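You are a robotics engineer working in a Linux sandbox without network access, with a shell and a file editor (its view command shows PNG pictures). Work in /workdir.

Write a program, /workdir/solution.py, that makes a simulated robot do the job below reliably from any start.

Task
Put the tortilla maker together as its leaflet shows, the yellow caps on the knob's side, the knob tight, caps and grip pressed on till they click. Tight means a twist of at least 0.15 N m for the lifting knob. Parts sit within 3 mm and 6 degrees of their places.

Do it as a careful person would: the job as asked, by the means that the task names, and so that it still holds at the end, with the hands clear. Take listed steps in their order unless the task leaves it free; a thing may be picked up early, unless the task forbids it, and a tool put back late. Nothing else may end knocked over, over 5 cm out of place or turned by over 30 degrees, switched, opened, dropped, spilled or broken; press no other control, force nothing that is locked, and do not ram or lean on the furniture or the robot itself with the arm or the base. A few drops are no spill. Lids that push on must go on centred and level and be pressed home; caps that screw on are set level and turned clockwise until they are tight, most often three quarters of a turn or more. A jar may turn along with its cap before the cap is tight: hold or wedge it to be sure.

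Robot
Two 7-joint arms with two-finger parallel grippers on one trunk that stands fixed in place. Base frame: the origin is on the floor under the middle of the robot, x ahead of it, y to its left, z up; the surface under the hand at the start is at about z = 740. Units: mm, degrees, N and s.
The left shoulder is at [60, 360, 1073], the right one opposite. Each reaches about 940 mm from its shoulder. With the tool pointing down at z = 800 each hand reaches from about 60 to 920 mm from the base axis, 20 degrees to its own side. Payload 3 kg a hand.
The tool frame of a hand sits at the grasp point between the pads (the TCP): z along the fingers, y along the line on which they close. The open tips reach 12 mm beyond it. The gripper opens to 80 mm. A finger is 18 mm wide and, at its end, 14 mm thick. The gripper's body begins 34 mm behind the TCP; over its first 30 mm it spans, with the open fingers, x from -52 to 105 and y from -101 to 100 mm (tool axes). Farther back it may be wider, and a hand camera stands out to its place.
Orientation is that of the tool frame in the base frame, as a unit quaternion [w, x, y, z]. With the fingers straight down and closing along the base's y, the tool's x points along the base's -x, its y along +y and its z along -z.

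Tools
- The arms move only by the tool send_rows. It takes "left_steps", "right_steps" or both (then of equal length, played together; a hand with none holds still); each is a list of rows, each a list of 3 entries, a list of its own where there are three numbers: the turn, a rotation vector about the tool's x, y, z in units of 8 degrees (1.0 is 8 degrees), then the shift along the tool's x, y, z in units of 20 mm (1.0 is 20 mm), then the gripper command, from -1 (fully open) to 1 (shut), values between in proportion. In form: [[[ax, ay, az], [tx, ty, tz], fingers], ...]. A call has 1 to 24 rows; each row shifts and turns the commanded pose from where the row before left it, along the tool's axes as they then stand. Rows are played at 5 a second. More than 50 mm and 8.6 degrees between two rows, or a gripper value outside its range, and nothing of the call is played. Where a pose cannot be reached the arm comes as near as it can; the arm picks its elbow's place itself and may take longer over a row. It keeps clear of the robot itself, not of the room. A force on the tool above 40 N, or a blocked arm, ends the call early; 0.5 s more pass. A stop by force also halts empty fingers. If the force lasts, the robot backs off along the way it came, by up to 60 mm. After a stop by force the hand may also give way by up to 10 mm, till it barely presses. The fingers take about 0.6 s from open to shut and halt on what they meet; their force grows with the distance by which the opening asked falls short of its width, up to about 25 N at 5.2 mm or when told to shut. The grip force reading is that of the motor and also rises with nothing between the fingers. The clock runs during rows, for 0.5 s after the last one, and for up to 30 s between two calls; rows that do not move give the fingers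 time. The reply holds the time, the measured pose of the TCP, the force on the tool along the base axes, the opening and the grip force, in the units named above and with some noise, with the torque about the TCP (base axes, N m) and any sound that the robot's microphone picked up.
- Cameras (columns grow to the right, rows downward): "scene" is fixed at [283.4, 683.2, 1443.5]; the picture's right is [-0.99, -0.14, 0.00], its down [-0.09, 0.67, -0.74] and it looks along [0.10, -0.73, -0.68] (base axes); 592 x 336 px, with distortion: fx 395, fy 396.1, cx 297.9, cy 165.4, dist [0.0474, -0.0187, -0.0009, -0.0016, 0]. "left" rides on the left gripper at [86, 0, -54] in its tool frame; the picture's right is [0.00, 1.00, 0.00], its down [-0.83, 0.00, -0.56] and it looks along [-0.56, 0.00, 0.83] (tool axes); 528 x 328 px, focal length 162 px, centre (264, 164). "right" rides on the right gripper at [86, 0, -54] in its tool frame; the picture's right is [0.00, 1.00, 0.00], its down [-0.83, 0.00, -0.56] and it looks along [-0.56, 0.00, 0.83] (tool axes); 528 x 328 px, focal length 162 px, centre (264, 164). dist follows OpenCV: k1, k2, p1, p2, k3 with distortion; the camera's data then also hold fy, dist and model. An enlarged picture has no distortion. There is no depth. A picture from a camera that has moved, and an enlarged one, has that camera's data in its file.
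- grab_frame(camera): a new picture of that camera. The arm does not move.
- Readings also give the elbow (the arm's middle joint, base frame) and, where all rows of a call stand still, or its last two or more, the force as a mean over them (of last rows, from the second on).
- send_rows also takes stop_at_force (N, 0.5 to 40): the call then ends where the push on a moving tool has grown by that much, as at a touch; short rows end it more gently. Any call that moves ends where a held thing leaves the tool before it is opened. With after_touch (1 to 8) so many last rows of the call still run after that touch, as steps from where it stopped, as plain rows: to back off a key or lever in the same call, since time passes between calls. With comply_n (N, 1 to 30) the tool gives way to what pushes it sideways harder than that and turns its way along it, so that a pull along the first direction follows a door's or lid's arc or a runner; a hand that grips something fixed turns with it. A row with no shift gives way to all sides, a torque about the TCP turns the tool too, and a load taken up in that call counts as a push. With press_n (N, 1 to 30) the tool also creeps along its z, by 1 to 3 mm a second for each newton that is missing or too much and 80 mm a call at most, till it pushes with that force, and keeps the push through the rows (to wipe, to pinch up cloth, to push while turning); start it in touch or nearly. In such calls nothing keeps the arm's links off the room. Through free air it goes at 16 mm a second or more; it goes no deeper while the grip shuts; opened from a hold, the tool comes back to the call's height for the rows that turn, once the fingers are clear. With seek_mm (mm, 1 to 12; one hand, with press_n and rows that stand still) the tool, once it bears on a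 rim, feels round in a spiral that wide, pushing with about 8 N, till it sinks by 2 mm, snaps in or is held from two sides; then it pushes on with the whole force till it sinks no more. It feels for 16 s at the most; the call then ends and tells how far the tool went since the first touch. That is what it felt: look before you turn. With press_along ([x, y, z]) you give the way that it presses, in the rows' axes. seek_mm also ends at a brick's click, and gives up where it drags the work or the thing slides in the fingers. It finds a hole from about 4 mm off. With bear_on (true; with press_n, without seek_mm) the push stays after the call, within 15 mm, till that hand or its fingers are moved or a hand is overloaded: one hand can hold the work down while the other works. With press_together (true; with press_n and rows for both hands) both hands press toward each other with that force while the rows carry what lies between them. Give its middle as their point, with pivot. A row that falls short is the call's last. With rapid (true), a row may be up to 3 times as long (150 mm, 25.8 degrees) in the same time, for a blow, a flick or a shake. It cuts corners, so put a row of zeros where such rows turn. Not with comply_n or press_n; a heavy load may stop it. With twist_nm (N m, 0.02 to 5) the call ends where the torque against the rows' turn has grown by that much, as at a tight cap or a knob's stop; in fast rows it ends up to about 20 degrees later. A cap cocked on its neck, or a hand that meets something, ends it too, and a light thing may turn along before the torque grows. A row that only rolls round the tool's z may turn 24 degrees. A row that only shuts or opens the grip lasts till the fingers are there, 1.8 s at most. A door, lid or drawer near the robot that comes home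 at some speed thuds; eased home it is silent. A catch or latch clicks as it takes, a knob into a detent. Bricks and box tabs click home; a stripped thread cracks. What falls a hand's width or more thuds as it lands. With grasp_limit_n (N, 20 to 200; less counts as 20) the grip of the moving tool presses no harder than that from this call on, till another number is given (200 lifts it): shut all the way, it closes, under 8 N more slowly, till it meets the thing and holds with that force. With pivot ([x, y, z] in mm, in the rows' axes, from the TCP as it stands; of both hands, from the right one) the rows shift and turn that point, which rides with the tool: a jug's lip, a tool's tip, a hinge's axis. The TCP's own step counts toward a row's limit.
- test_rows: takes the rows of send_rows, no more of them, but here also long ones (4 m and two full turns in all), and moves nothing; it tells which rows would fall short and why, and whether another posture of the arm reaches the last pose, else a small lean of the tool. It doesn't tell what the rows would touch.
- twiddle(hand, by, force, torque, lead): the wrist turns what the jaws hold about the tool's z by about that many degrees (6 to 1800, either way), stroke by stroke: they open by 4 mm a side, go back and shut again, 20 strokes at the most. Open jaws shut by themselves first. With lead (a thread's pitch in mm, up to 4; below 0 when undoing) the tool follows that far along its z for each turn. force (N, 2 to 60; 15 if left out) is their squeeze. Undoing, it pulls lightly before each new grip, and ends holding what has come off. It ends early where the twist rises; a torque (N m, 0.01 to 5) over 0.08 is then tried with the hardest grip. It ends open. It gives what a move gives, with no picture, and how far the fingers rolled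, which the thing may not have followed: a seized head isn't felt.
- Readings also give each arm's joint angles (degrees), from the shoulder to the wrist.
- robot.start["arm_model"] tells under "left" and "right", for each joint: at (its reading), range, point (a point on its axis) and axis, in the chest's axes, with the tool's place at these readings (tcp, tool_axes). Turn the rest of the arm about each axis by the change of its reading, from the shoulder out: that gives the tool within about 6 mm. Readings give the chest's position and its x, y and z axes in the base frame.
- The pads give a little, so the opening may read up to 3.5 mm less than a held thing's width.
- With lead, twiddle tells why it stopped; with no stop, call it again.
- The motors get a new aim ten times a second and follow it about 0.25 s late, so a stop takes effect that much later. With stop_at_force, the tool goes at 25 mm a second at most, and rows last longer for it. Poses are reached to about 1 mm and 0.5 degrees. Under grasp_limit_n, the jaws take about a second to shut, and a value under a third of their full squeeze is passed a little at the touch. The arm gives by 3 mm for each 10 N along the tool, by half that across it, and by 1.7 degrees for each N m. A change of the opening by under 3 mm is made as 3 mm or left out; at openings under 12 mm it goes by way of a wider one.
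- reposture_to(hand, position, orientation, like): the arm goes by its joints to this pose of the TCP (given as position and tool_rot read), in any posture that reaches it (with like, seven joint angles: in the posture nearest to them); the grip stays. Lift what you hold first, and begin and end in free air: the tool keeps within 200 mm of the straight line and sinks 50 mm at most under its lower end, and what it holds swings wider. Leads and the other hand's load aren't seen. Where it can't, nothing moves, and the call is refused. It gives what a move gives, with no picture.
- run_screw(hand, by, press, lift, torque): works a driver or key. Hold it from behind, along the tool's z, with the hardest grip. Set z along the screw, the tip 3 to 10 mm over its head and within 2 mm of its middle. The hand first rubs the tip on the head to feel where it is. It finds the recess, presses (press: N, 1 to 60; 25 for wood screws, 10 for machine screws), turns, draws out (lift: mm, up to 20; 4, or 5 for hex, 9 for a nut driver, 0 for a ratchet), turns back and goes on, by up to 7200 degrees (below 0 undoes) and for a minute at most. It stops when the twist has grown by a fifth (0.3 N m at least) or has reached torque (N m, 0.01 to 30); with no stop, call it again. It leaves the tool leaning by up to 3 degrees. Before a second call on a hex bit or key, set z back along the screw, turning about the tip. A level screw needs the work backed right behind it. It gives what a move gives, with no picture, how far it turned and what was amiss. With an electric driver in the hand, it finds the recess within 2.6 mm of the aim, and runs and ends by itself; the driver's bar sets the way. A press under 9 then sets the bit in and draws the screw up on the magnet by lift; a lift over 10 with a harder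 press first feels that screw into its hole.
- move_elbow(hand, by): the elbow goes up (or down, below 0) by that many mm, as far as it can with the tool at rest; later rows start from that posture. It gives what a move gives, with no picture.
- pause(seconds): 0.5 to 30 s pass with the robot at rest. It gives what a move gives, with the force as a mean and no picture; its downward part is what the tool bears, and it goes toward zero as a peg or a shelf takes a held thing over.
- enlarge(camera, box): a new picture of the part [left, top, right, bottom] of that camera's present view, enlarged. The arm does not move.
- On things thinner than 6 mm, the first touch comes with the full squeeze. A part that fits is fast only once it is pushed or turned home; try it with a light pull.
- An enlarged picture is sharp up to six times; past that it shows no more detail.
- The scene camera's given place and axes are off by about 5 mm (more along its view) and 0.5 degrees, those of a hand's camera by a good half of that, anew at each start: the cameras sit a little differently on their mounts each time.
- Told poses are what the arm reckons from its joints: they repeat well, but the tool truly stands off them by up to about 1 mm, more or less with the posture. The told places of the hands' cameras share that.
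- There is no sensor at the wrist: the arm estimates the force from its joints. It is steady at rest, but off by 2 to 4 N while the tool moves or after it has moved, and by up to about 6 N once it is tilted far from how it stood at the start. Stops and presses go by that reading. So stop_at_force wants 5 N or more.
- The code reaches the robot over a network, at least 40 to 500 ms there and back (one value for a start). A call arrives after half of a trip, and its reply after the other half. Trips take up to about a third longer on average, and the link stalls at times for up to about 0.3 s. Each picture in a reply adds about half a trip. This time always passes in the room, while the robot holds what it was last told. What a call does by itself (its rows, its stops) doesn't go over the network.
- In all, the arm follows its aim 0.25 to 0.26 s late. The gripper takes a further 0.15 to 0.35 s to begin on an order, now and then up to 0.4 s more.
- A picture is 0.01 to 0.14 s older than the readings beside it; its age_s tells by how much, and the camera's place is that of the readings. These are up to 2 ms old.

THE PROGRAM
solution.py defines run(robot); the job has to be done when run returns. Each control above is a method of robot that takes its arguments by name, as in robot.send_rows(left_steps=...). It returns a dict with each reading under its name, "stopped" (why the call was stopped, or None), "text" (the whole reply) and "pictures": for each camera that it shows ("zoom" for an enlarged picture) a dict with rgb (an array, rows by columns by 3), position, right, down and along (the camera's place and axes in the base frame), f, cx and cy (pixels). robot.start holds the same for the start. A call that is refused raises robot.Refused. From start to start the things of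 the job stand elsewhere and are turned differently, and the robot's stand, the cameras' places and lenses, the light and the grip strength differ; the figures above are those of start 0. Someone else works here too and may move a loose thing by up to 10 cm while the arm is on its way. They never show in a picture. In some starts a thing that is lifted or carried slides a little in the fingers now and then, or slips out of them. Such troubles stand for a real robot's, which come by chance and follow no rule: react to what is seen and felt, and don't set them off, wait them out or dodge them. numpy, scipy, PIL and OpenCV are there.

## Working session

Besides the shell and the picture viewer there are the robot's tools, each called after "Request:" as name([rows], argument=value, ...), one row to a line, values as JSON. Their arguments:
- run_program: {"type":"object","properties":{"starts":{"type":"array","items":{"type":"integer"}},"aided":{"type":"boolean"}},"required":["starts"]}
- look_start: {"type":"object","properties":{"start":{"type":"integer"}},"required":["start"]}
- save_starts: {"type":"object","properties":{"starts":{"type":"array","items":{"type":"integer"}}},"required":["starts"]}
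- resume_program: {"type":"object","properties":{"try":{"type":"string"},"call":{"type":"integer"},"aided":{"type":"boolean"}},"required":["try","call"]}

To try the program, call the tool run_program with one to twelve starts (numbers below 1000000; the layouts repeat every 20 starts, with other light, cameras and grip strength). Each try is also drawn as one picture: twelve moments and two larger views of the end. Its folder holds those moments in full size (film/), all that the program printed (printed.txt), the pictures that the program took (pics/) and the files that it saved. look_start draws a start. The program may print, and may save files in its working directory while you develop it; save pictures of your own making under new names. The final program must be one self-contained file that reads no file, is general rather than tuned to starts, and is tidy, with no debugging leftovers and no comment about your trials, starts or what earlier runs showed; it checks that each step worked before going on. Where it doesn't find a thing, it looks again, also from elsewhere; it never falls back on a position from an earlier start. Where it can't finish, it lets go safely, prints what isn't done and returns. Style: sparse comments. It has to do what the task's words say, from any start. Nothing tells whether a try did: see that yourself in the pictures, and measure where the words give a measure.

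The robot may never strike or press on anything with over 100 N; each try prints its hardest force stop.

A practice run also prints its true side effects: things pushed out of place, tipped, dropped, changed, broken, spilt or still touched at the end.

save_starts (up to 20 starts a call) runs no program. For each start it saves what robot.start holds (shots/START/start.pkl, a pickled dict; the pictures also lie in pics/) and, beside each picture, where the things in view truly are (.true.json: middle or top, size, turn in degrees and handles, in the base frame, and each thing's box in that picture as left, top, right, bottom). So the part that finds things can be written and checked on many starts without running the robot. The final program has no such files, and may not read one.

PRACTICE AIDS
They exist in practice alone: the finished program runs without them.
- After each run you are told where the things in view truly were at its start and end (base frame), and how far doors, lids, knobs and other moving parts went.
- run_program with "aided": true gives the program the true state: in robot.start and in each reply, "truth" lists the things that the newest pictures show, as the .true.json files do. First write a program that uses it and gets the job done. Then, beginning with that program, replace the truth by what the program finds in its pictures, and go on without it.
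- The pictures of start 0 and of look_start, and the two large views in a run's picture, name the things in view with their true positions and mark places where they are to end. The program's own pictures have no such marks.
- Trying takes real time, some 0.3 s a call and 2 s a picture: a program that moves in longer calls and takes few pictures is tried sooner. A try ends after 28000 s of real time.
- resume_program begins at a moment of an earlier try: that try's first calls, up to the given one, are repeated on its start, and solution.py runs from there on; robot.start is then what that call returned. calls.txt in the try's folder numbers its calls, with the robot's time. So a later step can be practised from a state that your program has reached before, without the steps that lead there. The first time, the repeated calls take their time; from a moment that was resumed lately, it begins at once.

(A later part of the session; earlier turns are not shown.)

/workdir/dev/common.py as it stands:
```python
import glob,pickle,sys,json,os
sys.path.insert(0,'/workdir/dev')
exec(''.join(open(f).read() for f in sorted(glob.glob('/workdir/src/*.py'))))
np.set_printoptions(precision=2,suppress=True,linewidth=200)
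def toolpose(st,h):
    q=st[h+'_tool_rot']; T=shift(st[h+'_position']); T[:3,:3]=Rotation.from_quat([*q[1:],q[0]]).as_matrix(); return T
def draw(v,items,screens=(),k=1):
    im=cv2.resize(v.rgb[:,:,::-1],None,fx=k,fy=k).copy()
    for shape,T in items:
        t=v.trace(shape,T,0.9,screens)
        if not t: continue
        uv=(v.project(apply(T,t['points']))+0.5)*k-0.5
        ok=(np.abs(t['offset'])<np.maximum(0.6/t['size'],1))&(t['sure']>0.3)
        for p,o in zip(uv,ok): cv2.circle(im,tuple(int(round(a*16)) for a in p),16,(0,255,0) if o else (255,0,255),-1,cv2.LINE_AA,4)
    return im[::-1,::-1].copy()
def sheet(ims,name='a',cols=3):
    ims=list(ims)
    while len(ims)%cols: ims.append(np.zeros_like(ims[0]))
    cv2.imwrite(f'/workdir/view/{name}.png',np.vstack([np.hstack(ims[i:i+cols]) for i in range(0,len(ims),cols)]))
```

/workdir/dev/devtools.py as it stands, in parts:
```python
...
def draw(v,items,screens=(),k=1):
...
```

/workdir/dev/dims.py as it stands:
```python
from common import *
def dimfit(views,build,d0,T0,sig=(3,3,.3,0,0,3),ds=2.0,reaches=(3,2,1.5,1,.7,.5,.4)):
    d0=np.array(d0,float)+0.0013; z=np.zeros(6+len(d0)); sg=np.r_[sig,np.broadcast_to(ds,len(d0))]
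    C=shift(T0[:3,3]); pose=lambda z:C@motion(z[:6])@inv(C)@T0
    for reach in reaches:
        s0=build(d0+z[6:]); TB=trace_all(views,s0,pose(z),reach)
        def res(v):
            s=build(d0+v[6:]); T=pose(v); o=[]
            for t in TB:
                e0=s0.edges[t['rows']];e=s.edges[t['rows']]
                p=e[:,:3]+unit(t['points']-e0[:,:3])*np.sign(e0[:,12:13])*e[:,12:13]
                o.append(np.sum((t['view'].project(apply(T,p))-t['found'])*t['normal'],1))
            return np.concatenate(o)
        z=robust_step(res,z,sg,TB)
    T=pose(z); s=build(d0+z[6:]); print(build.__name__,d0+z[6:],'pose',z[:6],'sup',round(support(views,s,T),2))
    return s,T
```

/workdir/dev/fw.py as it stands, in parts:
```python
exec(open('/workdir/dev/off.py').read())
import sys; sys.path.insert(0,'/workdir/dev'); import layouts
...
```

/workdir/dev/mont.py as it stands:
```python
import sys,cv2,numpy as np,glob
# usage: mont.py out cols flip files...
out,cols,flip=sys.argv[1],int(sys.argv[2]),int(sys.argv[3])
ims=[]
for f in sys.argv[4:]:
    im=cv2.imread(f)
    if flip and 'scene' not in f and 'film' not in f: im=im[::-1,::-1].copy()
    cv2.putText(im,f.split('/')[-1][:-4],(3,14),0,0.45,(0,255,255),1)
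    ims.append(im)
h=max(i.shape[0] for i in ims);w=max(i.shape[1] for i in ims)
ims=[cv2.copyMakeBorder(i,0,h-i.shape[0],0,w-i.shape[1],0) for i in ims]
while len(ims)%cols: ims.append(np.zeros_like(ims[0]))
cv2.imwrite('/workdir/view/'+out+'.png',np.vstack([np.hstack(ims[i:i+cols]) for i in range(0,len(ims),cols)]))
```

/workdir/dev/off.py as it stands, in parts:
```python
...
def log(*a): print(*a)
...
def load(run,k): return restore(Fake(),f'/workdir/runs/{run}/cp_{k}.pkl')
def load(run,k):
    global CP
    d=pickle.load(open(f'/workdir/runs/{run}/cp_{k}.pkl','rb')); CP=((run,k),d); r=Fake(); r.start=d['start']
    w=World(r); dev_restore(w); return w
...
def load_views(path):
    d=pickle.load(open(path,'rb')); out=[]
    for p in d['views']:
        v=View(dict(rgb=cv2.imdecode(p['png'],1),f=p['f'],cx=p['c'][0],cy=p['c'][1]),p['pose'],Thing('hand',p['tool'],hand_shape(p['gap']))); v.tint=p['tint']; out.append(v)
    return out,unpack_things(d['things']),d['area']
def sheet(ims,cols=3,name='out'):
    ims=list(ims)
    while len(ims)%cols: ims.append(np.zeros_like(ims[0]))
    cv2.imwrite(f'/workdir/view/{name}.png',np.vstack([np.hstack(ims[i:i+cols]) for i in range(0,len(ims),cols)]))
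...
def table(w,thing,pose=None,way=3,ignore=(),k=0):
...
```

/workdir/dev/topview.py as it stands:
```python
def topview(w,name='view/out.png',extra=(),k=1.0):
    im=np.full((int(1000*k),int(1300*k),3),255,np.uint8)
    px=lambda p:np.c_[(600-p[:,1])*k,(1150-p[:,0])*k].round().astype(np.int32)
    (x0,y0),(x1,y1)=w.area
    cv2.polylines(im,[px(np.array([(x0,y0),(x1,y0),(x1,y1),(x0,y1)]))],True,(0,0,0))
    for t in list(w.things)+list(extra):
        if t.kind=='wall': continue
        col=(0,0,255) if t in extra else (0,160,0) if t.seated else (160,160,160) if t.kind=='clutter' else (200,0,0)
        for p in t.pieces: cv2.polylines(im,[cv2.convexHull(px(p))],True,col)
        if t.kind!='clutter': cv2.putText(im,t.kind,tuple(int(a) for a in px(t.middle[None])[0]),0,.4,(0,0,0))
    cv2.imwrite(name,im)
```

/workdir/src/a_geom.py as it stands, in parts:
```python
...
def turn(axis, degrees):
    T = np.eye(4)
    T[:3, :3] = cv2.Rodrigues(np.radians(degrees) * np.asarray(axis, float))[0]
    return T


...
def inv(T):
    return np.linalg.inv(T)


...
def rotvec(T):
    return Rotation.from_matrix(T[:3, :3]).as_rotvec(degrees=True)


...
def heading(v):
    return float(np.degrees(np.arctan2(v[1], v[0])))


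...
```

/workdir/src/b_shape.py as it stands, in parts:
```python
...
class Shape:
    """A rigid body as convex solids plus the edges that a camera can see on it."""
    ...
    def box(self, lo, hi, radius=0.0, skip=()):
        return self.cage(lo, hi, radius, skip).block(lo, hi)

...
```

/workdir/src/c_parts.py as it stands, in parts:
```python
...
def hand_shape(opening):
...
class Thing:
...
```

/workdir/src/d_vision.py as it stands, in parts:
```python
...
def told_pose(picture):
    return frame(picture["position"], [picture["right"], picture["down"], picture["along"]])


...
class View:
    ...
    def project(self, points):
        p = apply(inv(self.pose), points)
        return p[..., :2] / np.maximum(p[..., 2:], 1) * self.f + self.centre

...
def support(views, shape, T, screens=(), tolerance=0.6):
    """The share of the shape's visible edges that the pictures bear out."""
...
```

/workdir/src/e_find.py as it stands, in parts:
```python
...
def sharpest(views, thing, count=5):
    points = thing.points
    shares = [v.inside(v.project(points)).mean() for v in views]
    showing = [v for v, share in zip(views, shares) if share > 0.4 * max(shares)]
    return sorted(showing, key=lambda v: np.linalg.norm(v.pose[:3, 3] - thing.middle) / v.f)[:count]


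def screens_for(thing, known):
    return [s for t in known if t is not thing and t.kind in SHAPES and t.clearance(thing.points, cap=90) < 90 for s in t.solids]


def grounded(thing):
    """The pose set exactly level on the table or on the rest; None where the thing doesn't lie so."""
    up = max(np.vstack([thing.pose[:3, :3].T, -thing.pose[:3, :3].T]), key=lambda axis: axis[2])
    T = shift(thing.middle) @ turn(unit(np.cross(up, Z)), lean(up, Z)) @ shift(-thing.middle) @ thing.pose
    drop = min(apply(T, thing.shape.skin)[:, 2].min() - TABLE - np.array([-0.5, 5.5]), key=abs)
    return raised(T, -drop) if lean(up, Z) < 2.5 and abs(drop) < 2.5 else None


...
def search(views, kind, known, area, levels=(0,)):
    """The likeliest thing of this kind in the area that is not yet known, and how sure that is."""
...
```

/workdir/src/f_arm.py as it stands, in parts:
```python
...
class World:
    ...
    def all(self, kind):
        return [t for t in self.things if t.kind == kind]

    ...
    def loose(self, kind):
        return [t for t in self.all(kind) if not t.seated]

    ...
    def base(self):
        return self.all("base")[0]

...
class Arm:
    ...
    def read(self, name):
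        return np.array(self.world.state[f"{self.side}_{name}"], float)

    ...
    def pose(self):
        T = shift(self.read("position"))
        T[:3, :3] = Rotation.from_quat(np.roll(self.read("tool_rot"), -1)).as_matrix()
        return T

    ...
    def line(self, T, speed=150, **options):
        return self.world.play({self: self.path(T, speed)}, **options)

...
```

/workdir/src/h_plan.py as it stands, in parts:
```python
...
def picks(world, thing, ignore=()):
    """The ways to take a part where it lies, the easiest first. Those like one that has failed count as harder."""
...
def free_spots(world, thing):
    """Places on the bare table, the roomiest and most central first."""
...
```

```bash
cd /workdir && cat >> dev/off.py <<'E'
def shot(run,n,w=None):
    """View of call n of a run (uses the calibrated mounts of w)"""
    import json
    w=w or load(run,1); raw=open(f'/workdir/runs/{run}/raw.txt').read(); i=raw.index(f'#{n} enlarge'); side='left' if "'left'" in raw[i:i+45] else 'right'
    first=int(re.match(r'#(\d+)',raw).group(1)); off=0
    gap=float(re.findall(side+r'_finger_gap: ([\d.]+)',raw[:i])[-1]); a=w.arms[side]
    f=f'/workdir/runs/{run}/pics/{n+1:03d}_zoom'; p=json.load(open(f+'.json')); p['rgb']=cv2.imread(f+'.png')[:,:,::-1].copy()
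    tool=told_pose(p)@inv(a.told_mount); v=View(p,tool@a.mount,Thing('hand',tool,hand_shape(round(gap)))); v.tint=a.tint; return v
E
python3 dev/mont.py out 3 1 runs/035_start46/pics/0{68,71,74,77,80,83,87,90,93}_zoom.png; sed -n '1,/^def trace_all/p' src/d_vision.py
```

```text
# ---------------------------------------------------------------- pictures and edge fits

def told_pose(picture):
    return frame(picture["position"], [picture["right"], picture["down"], picture["along"]])


def contrast(slope, dark_side):
    light = slope.mean(-1)
    strength = np.sqrt(light ** 2 + 2 * ((slope - light[..., None]) ** 2).sum(-1))
    return np.where(dark_side * light < 0, 0.25 * strength, strength)


class View:
    def __init__(self, picture, pose, hand=None):
        self.pose = pose
        self.hand = hand
        self.screens = hand.solids[:7] if hand else []
        self.tint = None  # the table's colour to this camera
        self.f = picture["f"]
        self.centre = np.array([picture["cx"], picture["cy"]]) - 0.5
        self.rgb = np.asarray(picture["rgb"])
        self.smooth = cv2.GaussianBlur(self.rgb.astype(np.float32), (0, 0), 0.7)

    def project(self, points):
        p = apply(inv(self.pose), points)
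        return p[..., :2] / np.maximum(p[..., 2:], 1) * self.f + self.centre

    def inside(self, uv, margin=2):
        return ((uv >= margin) & (uv <= np.array(self.rgb.shape[1::-1]) - 1 - margin)).all(-1)

    def cover(self, pieces, margin):
        """The pixels on which these convex sets of points fall."""
        mask = np.zeros(self.rgb.shape[:2], np.uint8)
        for points in pieces:
            points = points[apply(inv(self.pose), points)[:, 2] > 8]
            if len(points):
                cv2.fillConvexPoly(mask, cv2.convexHull(self.project(points).round().astype(np.int32)), 1)
        return cv2.dilate(mask, None, iterations=margin) > 0

    def chroma(self):
        return -np.diff(np.log(self.smooth + 3), axis=2)

    def mask(self, colour):
        warmth, yellowness = np.moveaxis(self.chroma - self.tint, 2, 0)
        redness, light = warmth - 0.52 * yellowness, self.smooth[..., 1]
        grey = (warmth + yellowness < -0.22) & (np.abs(redness) < 0.12)
        if colour == "shade":
            reach = int(self.f / 30) * 2 + 1
            return (light < 0.75 * cv2.morphologyEx(light, cv2.MORPH_CLOSE, np.ones((reach, reach)))) & ~grey & (np.abs(redness + 0.03) < 0.1)
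        table = (np.abs(redness) < 0.07) & (np.abs(warmth + yellowness) < 0.17)
        return {"table": table, "other": ~table | (light < 60),
                "walnut": (redness > 0.07) & (redness < 0.3), "red": redness > 0.35, "yellow": redness < -0.13,
                "white": grey & (light > 85), "steel": grey | (light < 60) & (warmth < 0.03),
                "vivid": np.abs(redness) > 0.09}[colour]

    def outline(self, shape, T, screens=()):
        """Rows and body-frame points of the shape's edges that show in this picture."""
        eye = self.pose[:3, 3]
        rows, points = shape.seen_from(apply(inv(T), eye))
        world = apply(T, points)
        keep = self.inside(self.project(world), 4)
        keep[keep] = ~hidden(world[keep], eye, self.screens + list(screens))
        return rows[keep], points[keep]

    def trace(self, shape, T, reach, screens=()):
        """Finds, across each visible edge and up to reach mm from it, the nearest strong step."""
        rows, points = self.outline(shape, T, screens)
        if not len(rows):
            return None
        edges = shape.edges[rows]
        world = apply(T, points)
        uv = self.project(world)
        run = self.project(apply(T, points + 0.1 * edges[:, 3:6])) - uv
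        normal = unit(run)[:, ::-1] * (-1, 1)
        size = apply(inv(self.pose), world)[:, 2] / self.f
        width = np.maximum(reach / size, 1.5)
        pitch = max(0.5, np.median(width) / 24)
        steps = np.arange(-int(width.max() / pitch) - 4, int(width.max() / pitch) + 5) * pitch
        spread = np.linspace(-10, 10, 5) * np.clip(size, 0.6, 2)[:, None]
        grid = uv[:, None, None] + spread[:, :, None, None] * run[:, None, None] + steps[:, None] * normal[:, None, None]
        strips = cv2.remap(self.smooth, grid.reshape(len(rows), -1, 2).astype(np.float32), None, cv2.INTER_LINEAR,
                           borderMode=cv2.BORDER_REPLICATE).reshape(len(rows), 5, -1, 3).mean(1)
        strips /= strips.mean(1, keepdims=True) + 25
        k = max(1, round(1 / pitch))
        slope, steps = strips[:, 2 * k:] - strips[:, :-2 * k], steps[k:-k]
        strength = contrast(slope, edges[:, 13:14])
        left, mid, right = strength[:, :-2], strength[:, 1:-1], strength[:, 2:]
        worth = np.sqrt(mid) * (mid >= left) * (mid > right) * np.exp(-(steps[1:-1] / width[:, None]) ** 2)
        pick = np.arange(len(rows)), worth.argmax(1)
        left, mid, right = left[pick], mid[pick], right[pick]
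        offset = steps[1:-1][pick[1]] + pitch * np.clip((right - left) / (4 * mid - 2 * left - 2 * right + 1e-9), -1, 1)
        sure = np.clip((mid - 0.025) / 0.075, 0, 1) * (worth.max(1) > 0.03)
        return {"view": self, "rows": rows, "points": points, "normal": normal, "size": size, "sure": sure,
                "weight": edges[:, 14], "found": uv + offset[:, None] * normal, "offset": offset, "width": width}


def sweep(views, shape, T, moves, blur, screens=()):
    """How well the edges of the shape at T fall on the pictures' edges after each of the moves."""
    total, count = np.zeros(len(moves)), 1e-9
    for view in views:
        rows, points = view.outline(shape, T, screens)
        if len(rows) < 6:
            continue
        thin = slice(None, None, len(rows) // 150 + 1)
        edges, world = shape.edges[rows][thin], apply(T, points[thin])
        sigma = blur * view.f / np.linalg.norm(world.mean(0) - view.pose[:3, 3])
        image = cv2.GaussianBlur(np.log(view.smooth + 25), (0, 0), max(sigma, 0.5))
        ends = np.stack([world, world + edges[:, 3:6] @ T[:3, :3].T])
        uv, ahead = view.project(np.einsum("mij,knj->kmni", moves[:, :3, :3], ends) + moves[:, None, :3, 3])
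        across = unit(ahead - uv)[..., ::-1] * (-1, 1) * max(sigma, 1)
        a, b = (cv2.remap(image, (uv + s * across).astype(np.float32), None, cv2.INTER_LINEAR,
                          borderMode=cv2.BORDER_REPLICATE) for s in (1, -1))
        strength = contrast(a - b, edges[:, 13]) * view.inside(uv)
        total += strength / (strength + 0.15) @ edges[:, 14]
        count += edges[:, 14].sum()
    return total / count


def moves_about(axes, *ranges):
    """All combinations of shifts along and turns about the axes."""
    v = np.stack(np.meshgrid(*ranges), -1).reshape(-1, 6)
    moves = np.tile(np.eye(4), (len(v), 1, 1))
    moves[:, :3, :3], moves[:, :3, 3] = Rotation.from_rotvec(v[:, 3:], degrees=True).as_matrix(), v[:, :3]
    return axes @ moves @ inv(axes)


def span(limit, step):
    return np.arange(-limit, limit + step / 2, step)


def misses(traces, T):
    """Distances, in pixels, from the shape's edges to the steps that were found."""
    return np.concatenate([np.sum((t["view"].project(apply(T, t["points"])) - t["found"]) * t["normal"], 1)
                           for t in traces])


def gather(traces, key):
    return np.concatenate([t[key] for t in traces])


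def robust_step(residual, x, sigma, traces, rounds=4):
    """Gauss-Newton step with outliers faded out and a prior of spread sigma about zero."""
    r0 = residual(x)
    free = np.flatnonzero(sigma)
    J = np.stack([(residual(x + 1e-3 * np.eye(len(x))[k]) - r0) / 1e-3 for k in free], 1)
    trust = gather(traces, "sure") * gather(traces, "weight")
    width = gather(traces, "width")
    prior = np.diag(1 / sigma[free] ** 2)
    dx = np.zeros(len(free))
    for scale in np.linspace(0.7, 0.3, rounds):
        w = trust / (1 + ((r0 + J @ dx) / (scale * width)) ** 2) ** 2 / np.maximum(1, width / 3) ** 2
        dx = -np.linalg.solve(J.T @ (J * w[:, None]) + prior, J.T @ (w * r0) + prior @ x[free])
    x = x.copy()
    x[free] += dx
    return x


def trace_all(views, shape, T, reach, screens=()):[ WARN:0@0.015] global loadsave.cpp:275 findDecoder imread_('runs/035_start46/pics/074_zoom.png'): can't open/read file: check file path/integrity
Traceback (most recent call last):
  File "/workdir/dev/mont.py", line 7, in <module>
    if flip and 'scene' not in f and 'film' not in f: im=im[::-1,::-1].copy()
                                                         ~~^^^^^^^^^^^
TypeError: 'NoneType' object is not subscriptable
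```

View /workdir/view/out.png

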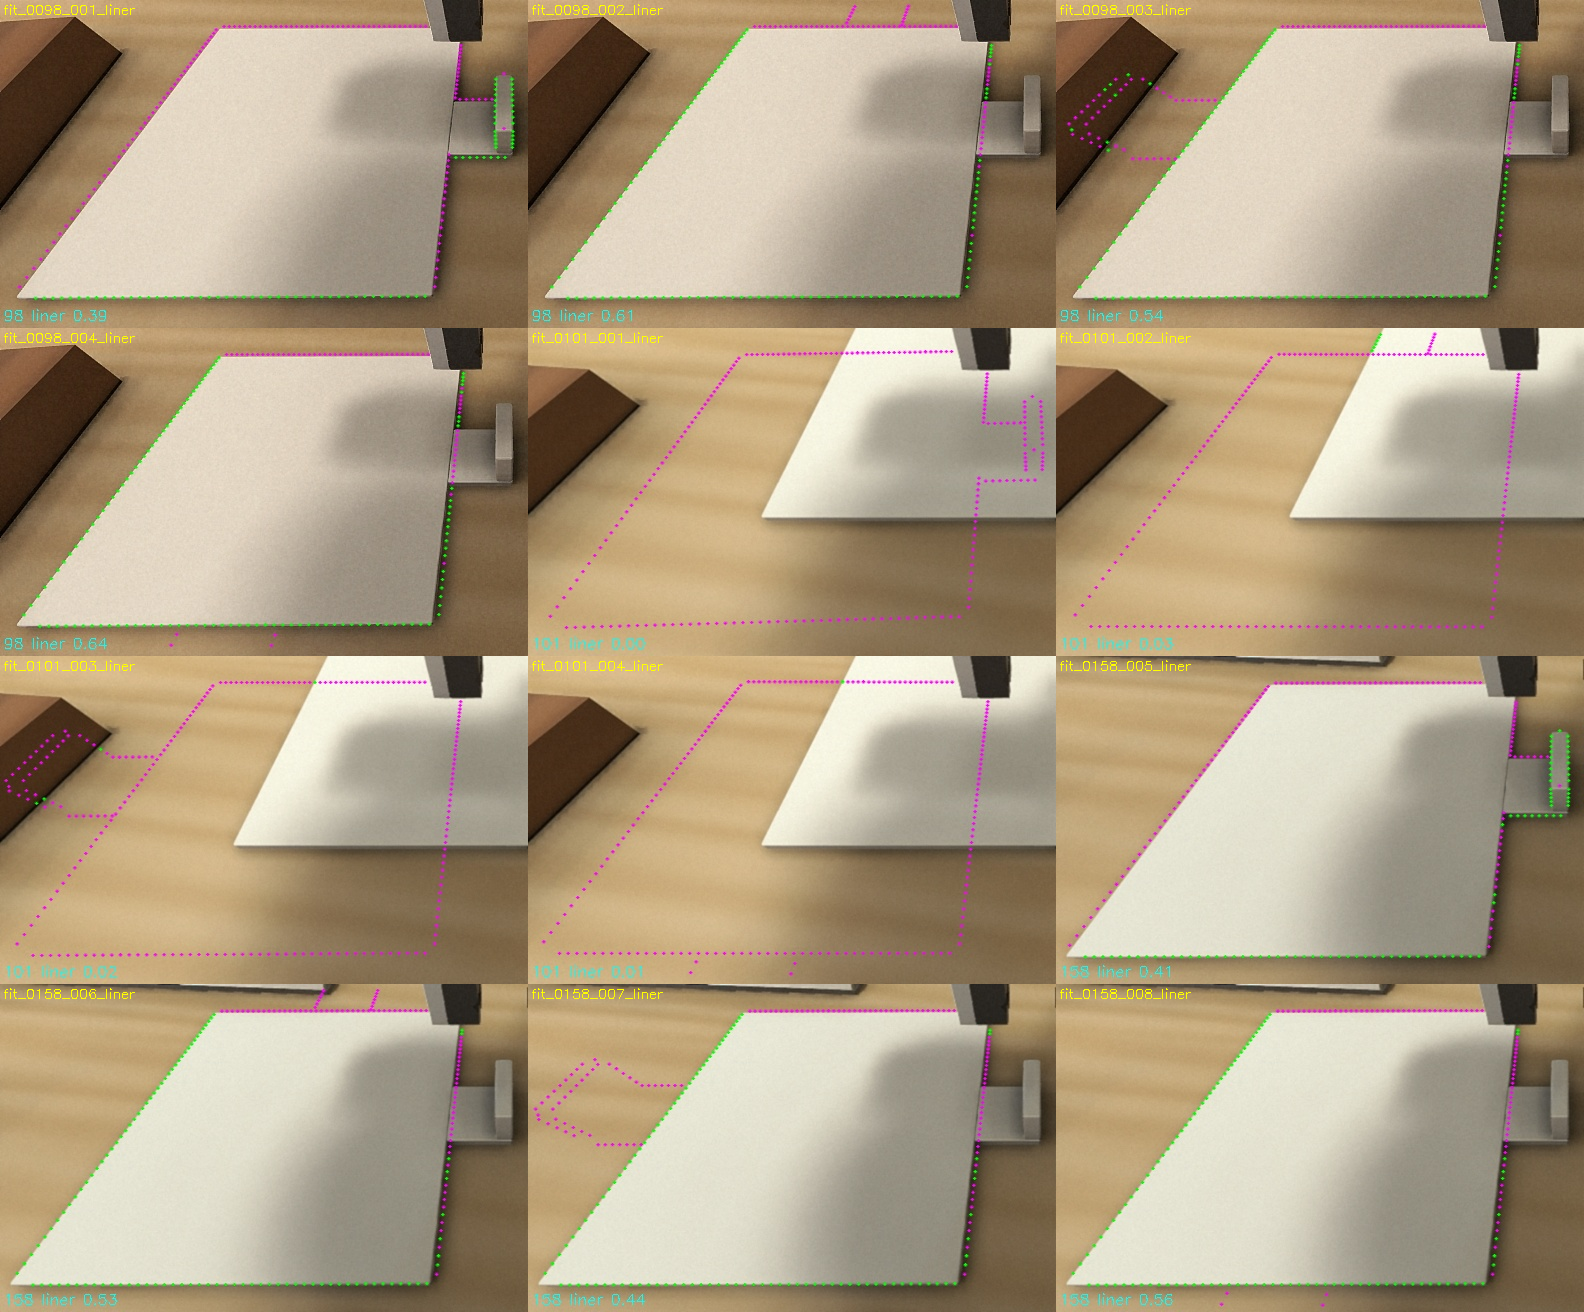

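```bash
cd /workdir && grep -c enlarge runs/035_start46/calls.txt; ls runs/035_start46/pics/*zoom.png | wc -l; grep -c enlarge runs/035_start40/calls.txt; ls runs/035_start40/pics/*zoom.png | wc -l
python3 - <<'E'
s=open('/workdir/dev/off.py').read()
s=s.replace("f=f'/workdir/runs/{run}/pics/{n+1:03d}_zoom';","f=sorted(glob.glob(f'/workdir/runs/{run}/pics/*_zoom.png'),key=lambda f:int(f.split('/')[-1].split('_')[0]))[len(re.findall(r'^#\\d+ enlarge',raw[:i],re.M))][:-4];")
open('/workdir/dev/off.py','w').write(s)
E
cat > /tmp/t.py <<'E'
exec(open('dev/off.py').read())
w=load('035_start46',1)
sheet([shot('035_start46',n,w).rgb[::-1,::-1,::-1] for n in (67,70,73,76,86,92)])
E
python3 /tmp/t.py
```

```text
130
130
261
261
```

View /workdir/view/out.png

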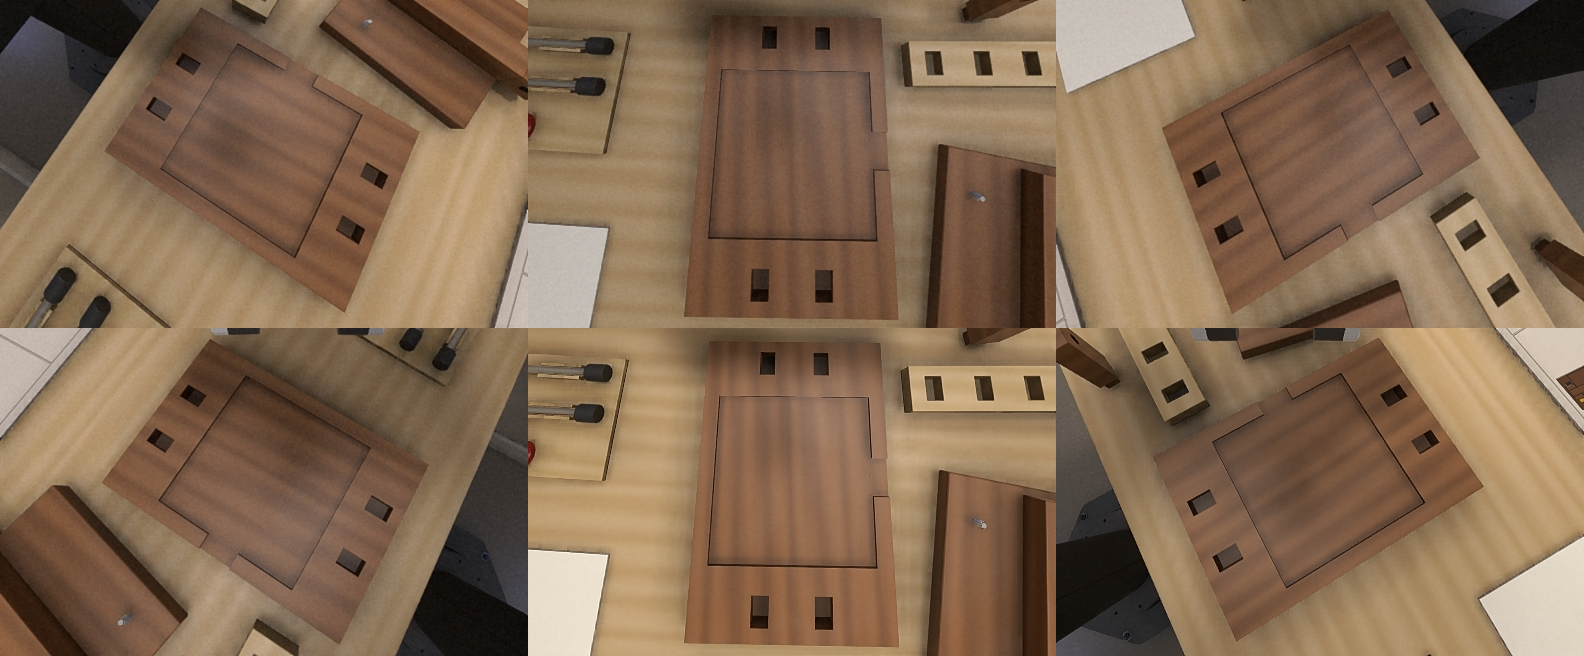

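```bash
cd /workdir && cat > /tmp/t.py <<'E'
exec(open('dev/off.py').read())
exec(open('dev/dims.py').read().replace('from common import *',''))
N=Shape(2).line((-71,-13,22.5),(-71,13,22.5),Z,Z).line((73,16,22.5),(83,16,22.5),Z,Z).line((73,-16,22.5),(83,-16,22.5),Z,Z)
def liner(d):
    a,b,t,e,s,x0,h=d
    return (Shape(3).sheet((-a, -b, 0), (a, b, 4), (X, Y, -X, -Y)).sheet((70, -s, 0), (98, s, t), (Y, -Y)).box((x0, -s+.3, 4), (e, s-.3, h), 0.6, skip=(-Z,)))
for s in (40,41,42,44,45,46,47,48,49,52):
    run=f'035_start{s}'; w=load(run,1); raw=open(f'runs/{run}/raw.txt').read(); lg=open(f'runs/{run}/log.txt').read()
    ns=[int(n) for n in re.findall(r'^#(\d+) enlarge',raw,re.M)]; end=int(re.search(r'\[(\d+) .*CHECKPOINT 1\n',lg).group(1))
    vs=[shot(run,n,w) for n in ns[42:] if n<=end]
    print(s,round(heading(w.base.pose[:3,0])),len(vs),[round(support(vs,N,w.base.pose@turn(Z,a),tolerance=1.5),2) for a in (0,180)],w.base.pose[2,3], [re.search(r'\] \S+ \[([^\]]*)\]',l).group(1) for l in lg.split('\n') if 'mount' in l][2:] if 0 else '')
    if s in (42,45): continue
    views,things,_=load_views(sorted(glob.glob(f'runs/{run}/views_*.pkl'),key=lambda f:int(f.split('_')[-1][:-4]))[0]); L=w.all('liner')[0]
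    close=shot(run,[n for n in ns if n>end][1],w)
    try: dimfit(sharpest(views,L,6)+[close],liner,[70,70,4,98,15,91,22],grounded(L),sig=(3,3,2,0,0,3),ds=1.0)
    except Exception as e: print(e)
E
python3 /tmp/t.py
```

```text
40 -90 11 [0.91, 0.01] 739.5 
liner [69.05 69.09  3.85 97.94 14.77 90.82 20.46] pose [-0.41  0.9   0.68  0.    0.   -0.06] sup 0.95
41 -97 10 [0.87, 0.03] 735.981021938601 
'NoneType' object is not subscriptable
42 90 10 [0.01, 0.99] 739.500000000005 
44 -91 11 [0.99, 0.02] 739.5000000000003 
liner [68.7  69.23  3.68 97.3  14.73 90.44 21.28] pose [ 0.8  -0.09  1.01  0.    0.    0.02] sup 0.9
45 90 8 [0.96, 0.01] 739.5000000000014 
46 -91 11 [0.01, 0.95] 739.500000000001 
liner [69.03 69.17  3.47 98.02 14.82 90.94 21.51] pose [-0.15  0.74  0.05  0.    0.   -0.03] sup 0.9
47 -83 9 [1.0, 0.07] 739.5000000000016 
liner [69.31 69.34  3.85 97.45 14.61 90.48 22.15] pose [-0.23  0.17 -0.1   0.    0.    0.02] sup 0.88
48 -89 7 [0.99, 0.01] 739.5000000000006 
liner [68.99 69.41  3.31 98.01 14.98 90.86 20.9 ] pose [-0.89  0.47  0.81  0.    0.    0.08] sup 0.89
49 -90 7 [0.96, 0.03] 739.5000000000002 
liner [68.51 69.24  4.41 98.08 14.38 91.42 22.86] pose [-0.96  0.33 -0.44  0.    0.   -0.02] sup 0.76
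52 -101 9 [1.0, 0.03] 739.5000000000031 
liner [69.5  69.48  3.73 98.45 14.79 91.29 21.34] pose [-0.34  0.95  0.06  0.    0.    0.19] sup 0.88
```

```bash
cd /workdir && grep -E "mount" runs/035_start41/log.txt | cut -c1-220; grep -A16 "CHECKPOINT 8" runs/035_start41/log.txt | cut -c1-200; echo; grep -A400 "CHECKPOINT 4" runs/035_start45/log.txt | grep -v -E '^  |^$' | cut -c1-200 | head -60
```

```text
[7 6s r8] mount left [ 0.21 -0.68  0.37 -0.41 -0.09  0.02  0.    0.    0.    0.    0.    0.  ] 0.97 None []
[14 14s r18] mount right [ 0.43 -0.58  0.39 -0.35 -0.18  0.09  0.    0.    0.    0.    0.    0.  ] 0.99 None []
[77 108s r118] mount left [ 0.16 -0.04  0.01 -0.02 -0.07  0.05 -0.38 -3.28  1.64 -0.    0.   -0.06] 0.97 [702.21 -70.43 737.61] [0.95, 0.96, 0.98, 0.96, 0.96, 0.94, 0.86, 0.94]
[96 141s r150] mount right [ 0.06  0.63 -0.24  0.37 -0.02  0.02  0.46 -1.65  2.2   0.   -0.   -0.15] 0.99 [703.73 -71.45 738.18] [0.62, 0.9, 0.96, 0.96, 0.99, 0.89, 0.99, 0.42, 0.49, 0.93]
[259 437s r618] CHECKPOINT 8
[259 437s r619] take plate left [712.32 155.51 759.16] 1.81 [127.28 127.28  -0.  ]
[266 451s r628] advance [ -0.06   0.1  -25.  ] moved [  0.1   0.  -24.7] left 0.30 [-0.7 -1.1  0.9] False
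[267 453s r629] closed 30.00 35.3 [-0.5 -1.6  0.7]
[277 463s r649] align plate daim [ 0.18 -1.41 -8.54] 0.41 hold [-4.45  0.17 35.82] base [635.07 -69.7  737.63] [ -0.01   0.   -98.17]
[282 468s r657] align plate daim [ 0.04 -0.05  0.18] 0.13 hold [-4.42  0.22 35.95] base [635.05 -69.82 737.68] [ -0.01   0.01 -98.09]
[284 475s r667]   > send_rows stopped in row 12 (left hand): the force on the tool changed by as much as was asked;  now lies on the row's line, as far along as
[284 475s r667] advance [ -0.  -0. -74.] moved [ -0.2  -0.1 -47. ] left 27.00 [-0.4 -1.3 -3.3] True
[285 477s r672]   > send_rows stopped in row 4 (left hand): the force on the tool changed by as much as was asked;  now lies on the row's line, as far along as 
[285 477s r672] advance [-0.  -0.  -7.5] moved [ 0.2 -0.1 -0.2] left 7.30 [ 0.5 -1.3 -2.3] True
[291 484s r683]    weak fit fit_0291_068_base 0.60
[291 484s r683]    weak fit fit_0291_069_plate 0.63
[291 484s r683] check plate 0.63 [-0.66 11.33 18.34] [-26.58   0.75  -0.18]
[291 484s r683] FAILED Failed('the plate is not in its place') 
  Traceback (most recent call last):
    File "solution.py", line 2070, in persist
      return step(world, *arguments)

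[281 385s r540] CHECKPOINT 4
[281 385s r548] take short post left [601.29 131.44 754.5 ] 47.47 [ 69.28 -69.28  69.28]
[288 406s r563]    weak fit fit_0288_034_short 0.63
[290 411s r566] advance [ -0.  -0. -25.] moved [ -0.2  -0.1 -25.2] left -0.20 [2.2 2.8 0.1] False
[291 412s r567] closed 20.20 40.6 [2.2 2.8 0.3]
[294 415s r574] route left 1 50 0 short post
[295 417s r580] route left 1 0 0 short post
[301 428s r602] advance [-0.  -0.  -7.5] moved [-0.1  0.  -6.8] left 0.70 [-1.2  1.2  1.9] False
[304 432s r615] take short post left [509.11 304.92 753.87] 33.27 [ 90.73 -90.73  52.38]
[308 447s r625]    weak fit fit_0308_040_short 0.57
[310 451s r627] advance [ 10.79  -6.3  -21.65] moved [ 11.   -6.2 -22.8] left -1.06 [-0.9  1.8 -0.1] False
[311 453s r629] closed 20.20 41.3 [-0.9  1.9 -0.1]
[314 455s r635] route left 1 0 25 short post
[321 469s r663] advance [-0.  -0.  -7.5] moved [-0.1  0.1 -7.1] left 0.40 [1.3 2.5 0.8] False
[324 474s r669] take short post left [508.92 304.88 771.71] 4.67 [ 119.27 -119.27   15.7 ]
[330 482s r676]    weak fit fit_0330_046_short 0.37
[332 486s r679] advance [ -0.06  -6.47 -24.15] moved [ -0.3  -6.2 -24.7] left -0.46 [ 0.2  3.2 -1. ] False
[333 488s r680] closed 20.20 41.2 [ 0.1  3.  -1.1]
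[337 493s r690]   > send_rows stopped in row 2 (left hand): the held thing left the tool;  is now the measured one
[337 493s r690] FAILED Lost('the short post slipped out of the fingers') 
[337 493s r690] CHECKPOINT f337
[392 550s r745] gone ['short post']
[392 550s r746] follow_base 0.76 0.08 0.03
[392 550s r747] found ['short post'] short post [489.93 375.19 748.87] 0.74
[392 550s r755] take short post left [489.93 375.19 749.5 ] 49.78 [127.28  -0.   127.28]
[397 565s r765]    weak fit fit_0397_050_short 0.35
[399 569s r767] advance [ -0.  -0. -25.] moved [ -0.2  -0.2 -24.5] left 0.50 [0.  3.9 0. ] False
[400 571s r769] closed 29.50 40.8 [-0.1  3.9  0. ]
[408 581s r784] advance [-0.  -0.  -7.5] moved [ 0.5  0.2 -7.3] left 0.20 [-0.4  3.5 -0.9] False
[411 585s r796] take short post left [509.77 305.1  748.23] 48.43 [127.28  -0.   127.28]
[415 595s r803]    weak fit fit_0415_056_short 0.31
[417 599s r805] advance [ -0.   0. -25.] moved [ -0.3   0.3 -24.7] left 0.30 [-0.4  2.  -0.5] False
[418 600s r807] closed 29.50 41.0 [-0.5  1.8 -0.6]
[426 610s r821] advance [-0.  -0.  -7.5] moved [-0.3  0.2 -7.6] left -0.10 [-1.5  1.3  0.4] False
[429 614s r831] take short post left [509.27 305.29 748.46] 37.59 [155.88  -0.    90.  ]
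[433 626s r841]    weak fit fit_0433_062_short 0.32
[435 631s r843] advance [ 10.83  -6.23 -21.65] moved [  9.9  -6.7 -21.2] left 0.68 [-1.6  2.7  0.6] False
[436 632s r845] closed 29.50 40.8 [-1.8  2.4  0.6]
[439 635s r850] route left 1 25 0 short post
[440 638s r854] route left 1 0 25 short post
[447 650s r872] advance [-0.  -0.  -7.5] moved [ 0.1  0.  -7.8] left -0.30 [ 0.1  3.1 -0.8] False
[450 655s r877] take short post left [508.96 304.98 771.98] 2.69 [-127.28  127.28    0.  ]
[457 664s r886]    weak fit fit_0457_068_short 0.39
[459 669s r888] advance [  0.  -0. -25.] moved [ -0.4   0.2 -24.8] left 0.20 [-1.   2.8 -1.6] False
[460 670s r890] closed 20.20 41.1 [-0.9  2.8 -1.8]
[465 680s r908]   > reposture_to stopped (left hand): the held thing left the tool;  is now the measured one
[465 680s r908] FAILED Lost('the short post slipped out of the fingers') 
[465 680s r908] CHECKPOINT f465
[520 738s r963] gone ['short post']
[520 738s r964] follow_base 0.75 0.23 0.04
[520 738s r965] found ['short post'] short post [612.79 185.76 753.08] 0.77
[520 738s r966] FAILED Failed('no way to bring the short post to its place') 
[520 738s r966] CHECKPOINT f520
```

```bash
cd /workdir && cat > dev/film.py <<'E'
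import sys,cv2,glob,numpy as np
fs=[f for a in sys.argv[2:] for f in sorted(glob.glob('/workdir/runs/'+a))]; cols=int(sys.argv[1]); ims=[]
for f in fs:
    im=cv2.imread(f)
    for k in range(max(1,round(im.shape[1]/im.shape[0]/1.61))):
        t=im[:,k*528:(k+1)*528] if im.shape[0]==328 else im
        t=cv2.resize(t,(528,328)); cv2.putText(t,f.split('/')[3][4:]+' '+f.split('/')[-1][:-4],(2,12),0,.42,(0,255,255)); ims.append(t)
while len(ims)%cols: ims.append(0*ims[0])
cv2.imwrite('/workdir/view/out.png',np.vstack([np.hstack(ims[i:i+cols]) for i in range(0,len(ims),cols)])); print(len(ims))
E
ls runs/035_start41/film; python3 dev/film.py 3 '035_start41/fit_0282_*' '035_start41/fit_0291_*plate*' '035_start45/fit_033[0-7]*'
```

```text
00_0s.png
01_24s.png
02_63s.png
03_92s.png
04_118s.png
05_180s.png
06_252s.png
07_314s.png
08_388s.png
09_479s.png
10_663s.png
11_761s.png
12
```

View /workdir/view/out.png

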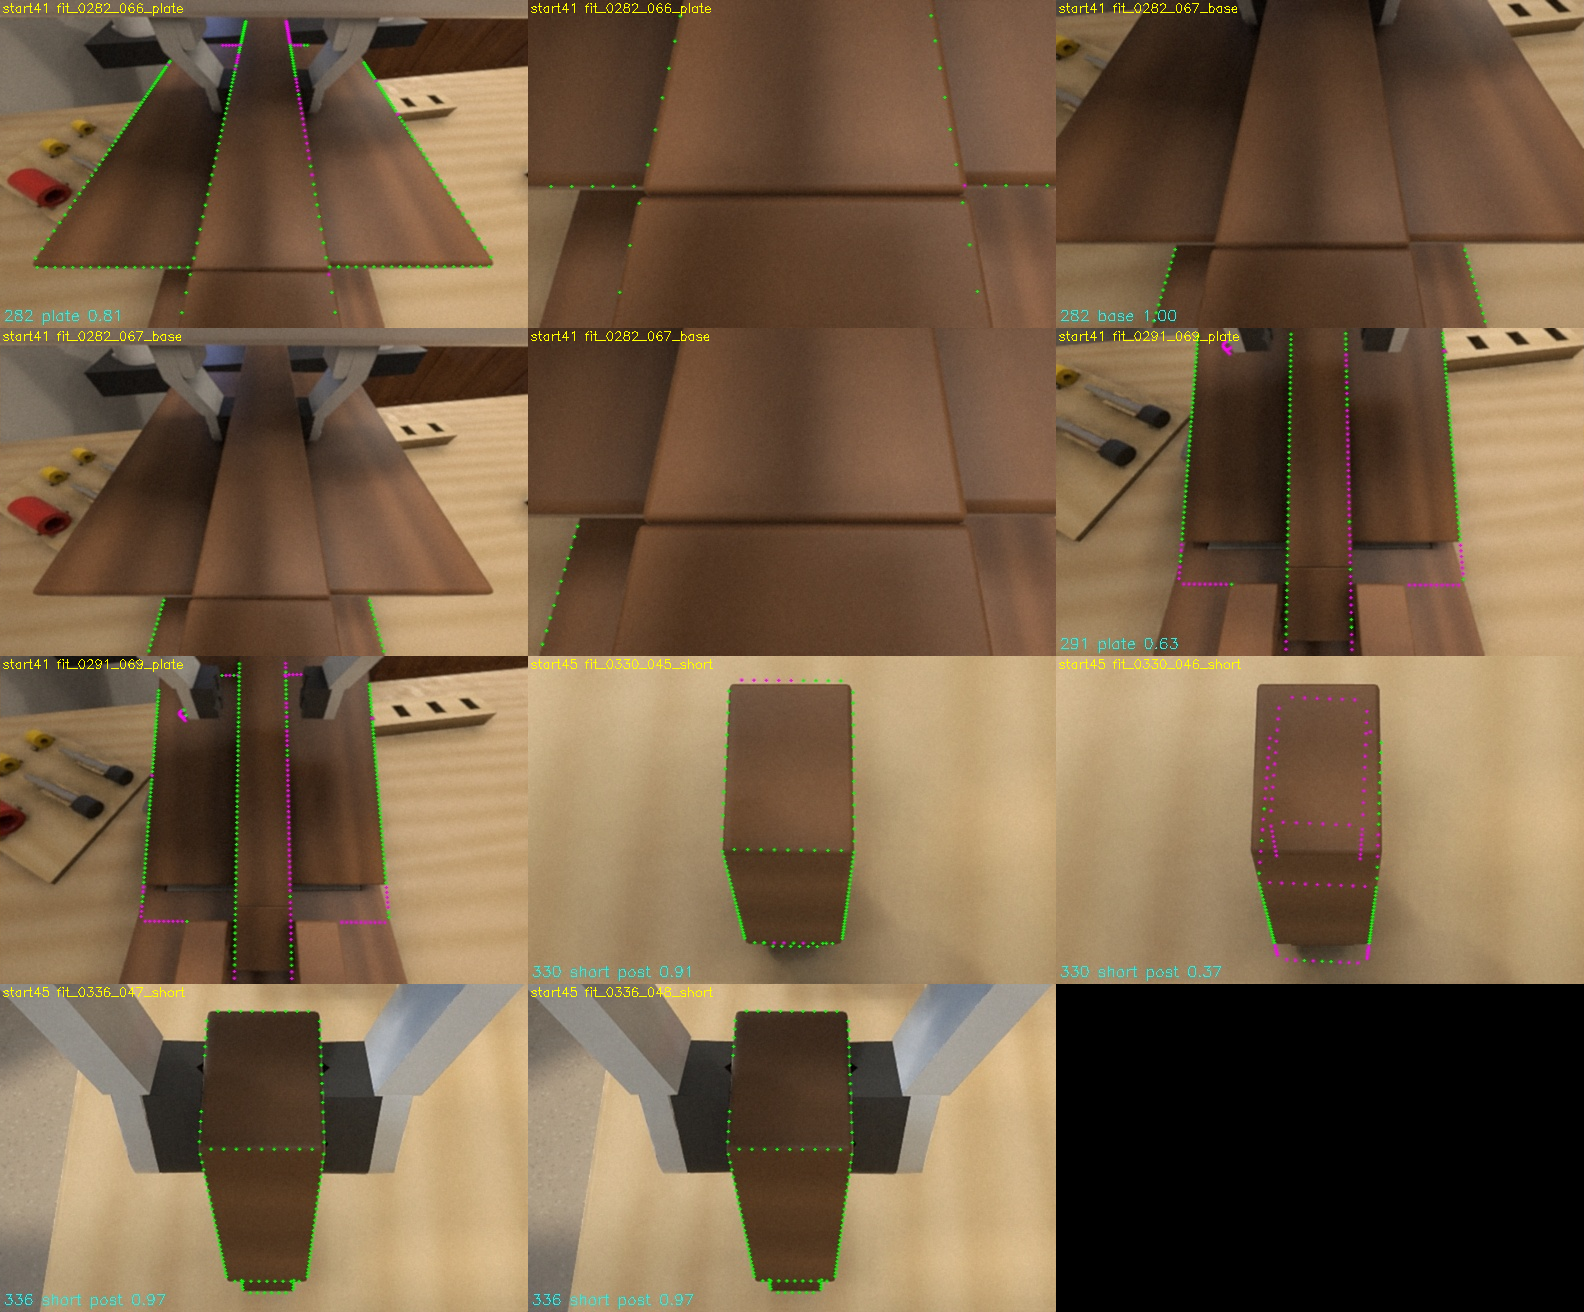

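```bash
cd /workdir && cat > /tmp/t.py <<'E'
exec(open('dev/fw.py').read())
for run,k,kind in [('035_start45','f520','short post'),('035_start48','f324','tall post')]:
    w=load(run,k); t=w.loose(kind)[0]; print(t.pose[:3]); print([(x.kind,x.pose[:3,3],round(heading(x.pose[:3,0]))) for x in w.things if x.kind in('holder','plate','base')])
    for kk in (0,1,2): table(w,t,way=5.5,k=kk)
    P=picks(w,t); print(len(P),free_spots(w,t))
E
python3 /tmp/t.py; python3 dev/film.py 2 '035_start45/film/11*' '035_start48/film/11*'
```

```text
[[ -0.96  -0.     0.27 603.85]
 [  0.27   0.     0.96 153.99]
 [ -0.     1.    -0.   754.5 ]]
[('base', array([688.97, -53.61, 738.98]), 91), ('plate', array([727.62, 135.21, 739.5 ]), -87), ('holder', array([523.13, 128.83, 739.5 ]), 76)]
  l 90 30:fing-plate-9 45:fing-plate-9 60:fing-plate-9 75:fing-plate-9 90:fing-plate-9
  l 270 -90:fing-plate-9 -75:fing-plate-9 -60:fing-plate-9 -45:fing-plate-9 -30:fing-plate-9
  r 90 30:ik 45:ik 60:ik 75:ik 90:fing-plate-9
  r 270 -90:fing-plate-9 -75:ik -60:ik -45:ik -30:ik
  l 90 30:fing-plate-8 45:fing-plate-7 60:fing-plate-7 75:fing-plate-7 90:fing-plate-7
  l 270 -90:fing-plate-7 -75:fing-plate-7 -60:fing-plate-7 -45:fing-plate-7 -30:fing-plate-8
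  r 90 30:ik 45:ik 60:ik 75:ik 90:fing-plate-7
  r 270 -90:fing-plate-7 -75:ik -60:ik -45:ik -30:ik
  l 90 30:fing-plate-8 45:fing-plate-5 60:fing-plate-3 75:fing-plate-3 90:fing-plate-3
  l 270 -90:fing-plate-3 -75:fing-plate-3 -60:fing-plate-3 -45:fing-plate-5 -30:fing-plate-8
  r 90 30:ik 45:ik 60:ik 75:ik 90:fing-plate-3
  r 270 -90:fing-plate-3 -75:ik -60:ik -45:ik -30:ik
0 [array([ 709., -245.,  740.]), array([484., -20., 740.]), array([ 759., -320.,  740.]), array([509., 305., 740.]), array([ 784., -420.,  740.]), array([ 809., -220.,  740.])]
[[   0.     -0.87   -0.49 1076.85]
 [  -0.     -0.49    0.87 -289.73]
 [  -1.      0.     -0.    749.5 ]]
[('base', array([656.71, -74.81, 739.3 ]), -90), ('plate', array([816.94, 117.61, 739.5 ]), -87), ('holder', array([611.89, 133.81, 739.5 ]), 82)]
  l 0 -90:ik -75:ik -60:ik -45:ik -30:ik
  l 180 30:ik 45:ik 60:ik 75:ik 90:ik
  r 0 -90:ik -75:ik -60:ik -45:ik -30:ik
  r 180 30:ik 45:ik 60:ik 75:ik 90:ik
  l 0 -90:ik -75:ik -60:ik -45:ik -30:ik
  l 180 30:ik 45:ik 60:ik 75:ik 90:ik
  r 0 -90:ik -75:ik -60:ik -45:ik -30:ik
  r 180 30:ik 45:ik 60:ik 75:ik 90:ik
  l 0 -90:ik -75:ik -60:ik -45:ik -30:ik
  l 180 30:ik 45:ik 60:ik 75:ik 90:ik
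  r 0 -90:ik -75:ik -60:ik -45:ik -30:ik
  r 180 30:ik 45:ik 60:ik 75:ik 90:ik
0 [array([626., 330., 740.]), array([ 826., -270.,  740.]), array([876., -70., 740.]), array([ 876., -170.,  740.]), array([ 826., -420.,  740.])]
2
```

```bash
cd /workdir && grep found runs/035_start48/log.txt | grep post | cut -c1-120; cat > /tmp/t.py <<'E'
exec(open('dev/off.py').read())
f=sorted(glob.glob('runs/035_start48/views_*.pkl'),key=lambda f:int(f.split('_')[-1][:-4]))[1]
views,things,area=load_views(f); known=[t for t in things if not (t.kind=='tall post' and not t.seated)]; fake=[t for t in things if t not in known][0]
area[1,0]=980
t,s=search(views,'tall post',known,area); print(t.middle,rotvec(t.pose),s)
def crop(v,t):
    im=draw(v,[(t.shape,t.pose)],screens_for(t,known),3)[::-1,::-1]; u=(v.project(t.middle)*3).astype(int); im=cv2.copyMakeBorder(im,300,300,300,300,0)
    return im[u[1]+150:u[1]+450,u[0]+100:u[0]+500][::-1,::-1]
sheet([crop(v,t) for v in sharpest(views,t,5)]+[crop(v,fake) for v in sharpest(views,fake,3)],4)
E
python3 /tmp/t.py
```

```text
[87 96s r151] found ['tall post', 'short post'] short post [ 560.07 -175.87  773.  ] 0.94
[87 96s r162] found ['tall post', 'short post'] tall post [595.93 300.54 785.  ] 0.91
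[87 96s r179] found ['tall post', 'short post'] short post [821.52 327.99 773.  ] 0.81
[87 96s r183] found ['tall post'] tall post [1055.01 -250.38  748.92] 0.96
[684.02 138.1  749.16] [ 3.1  88.11  4.22] 0.40525756794656526
```

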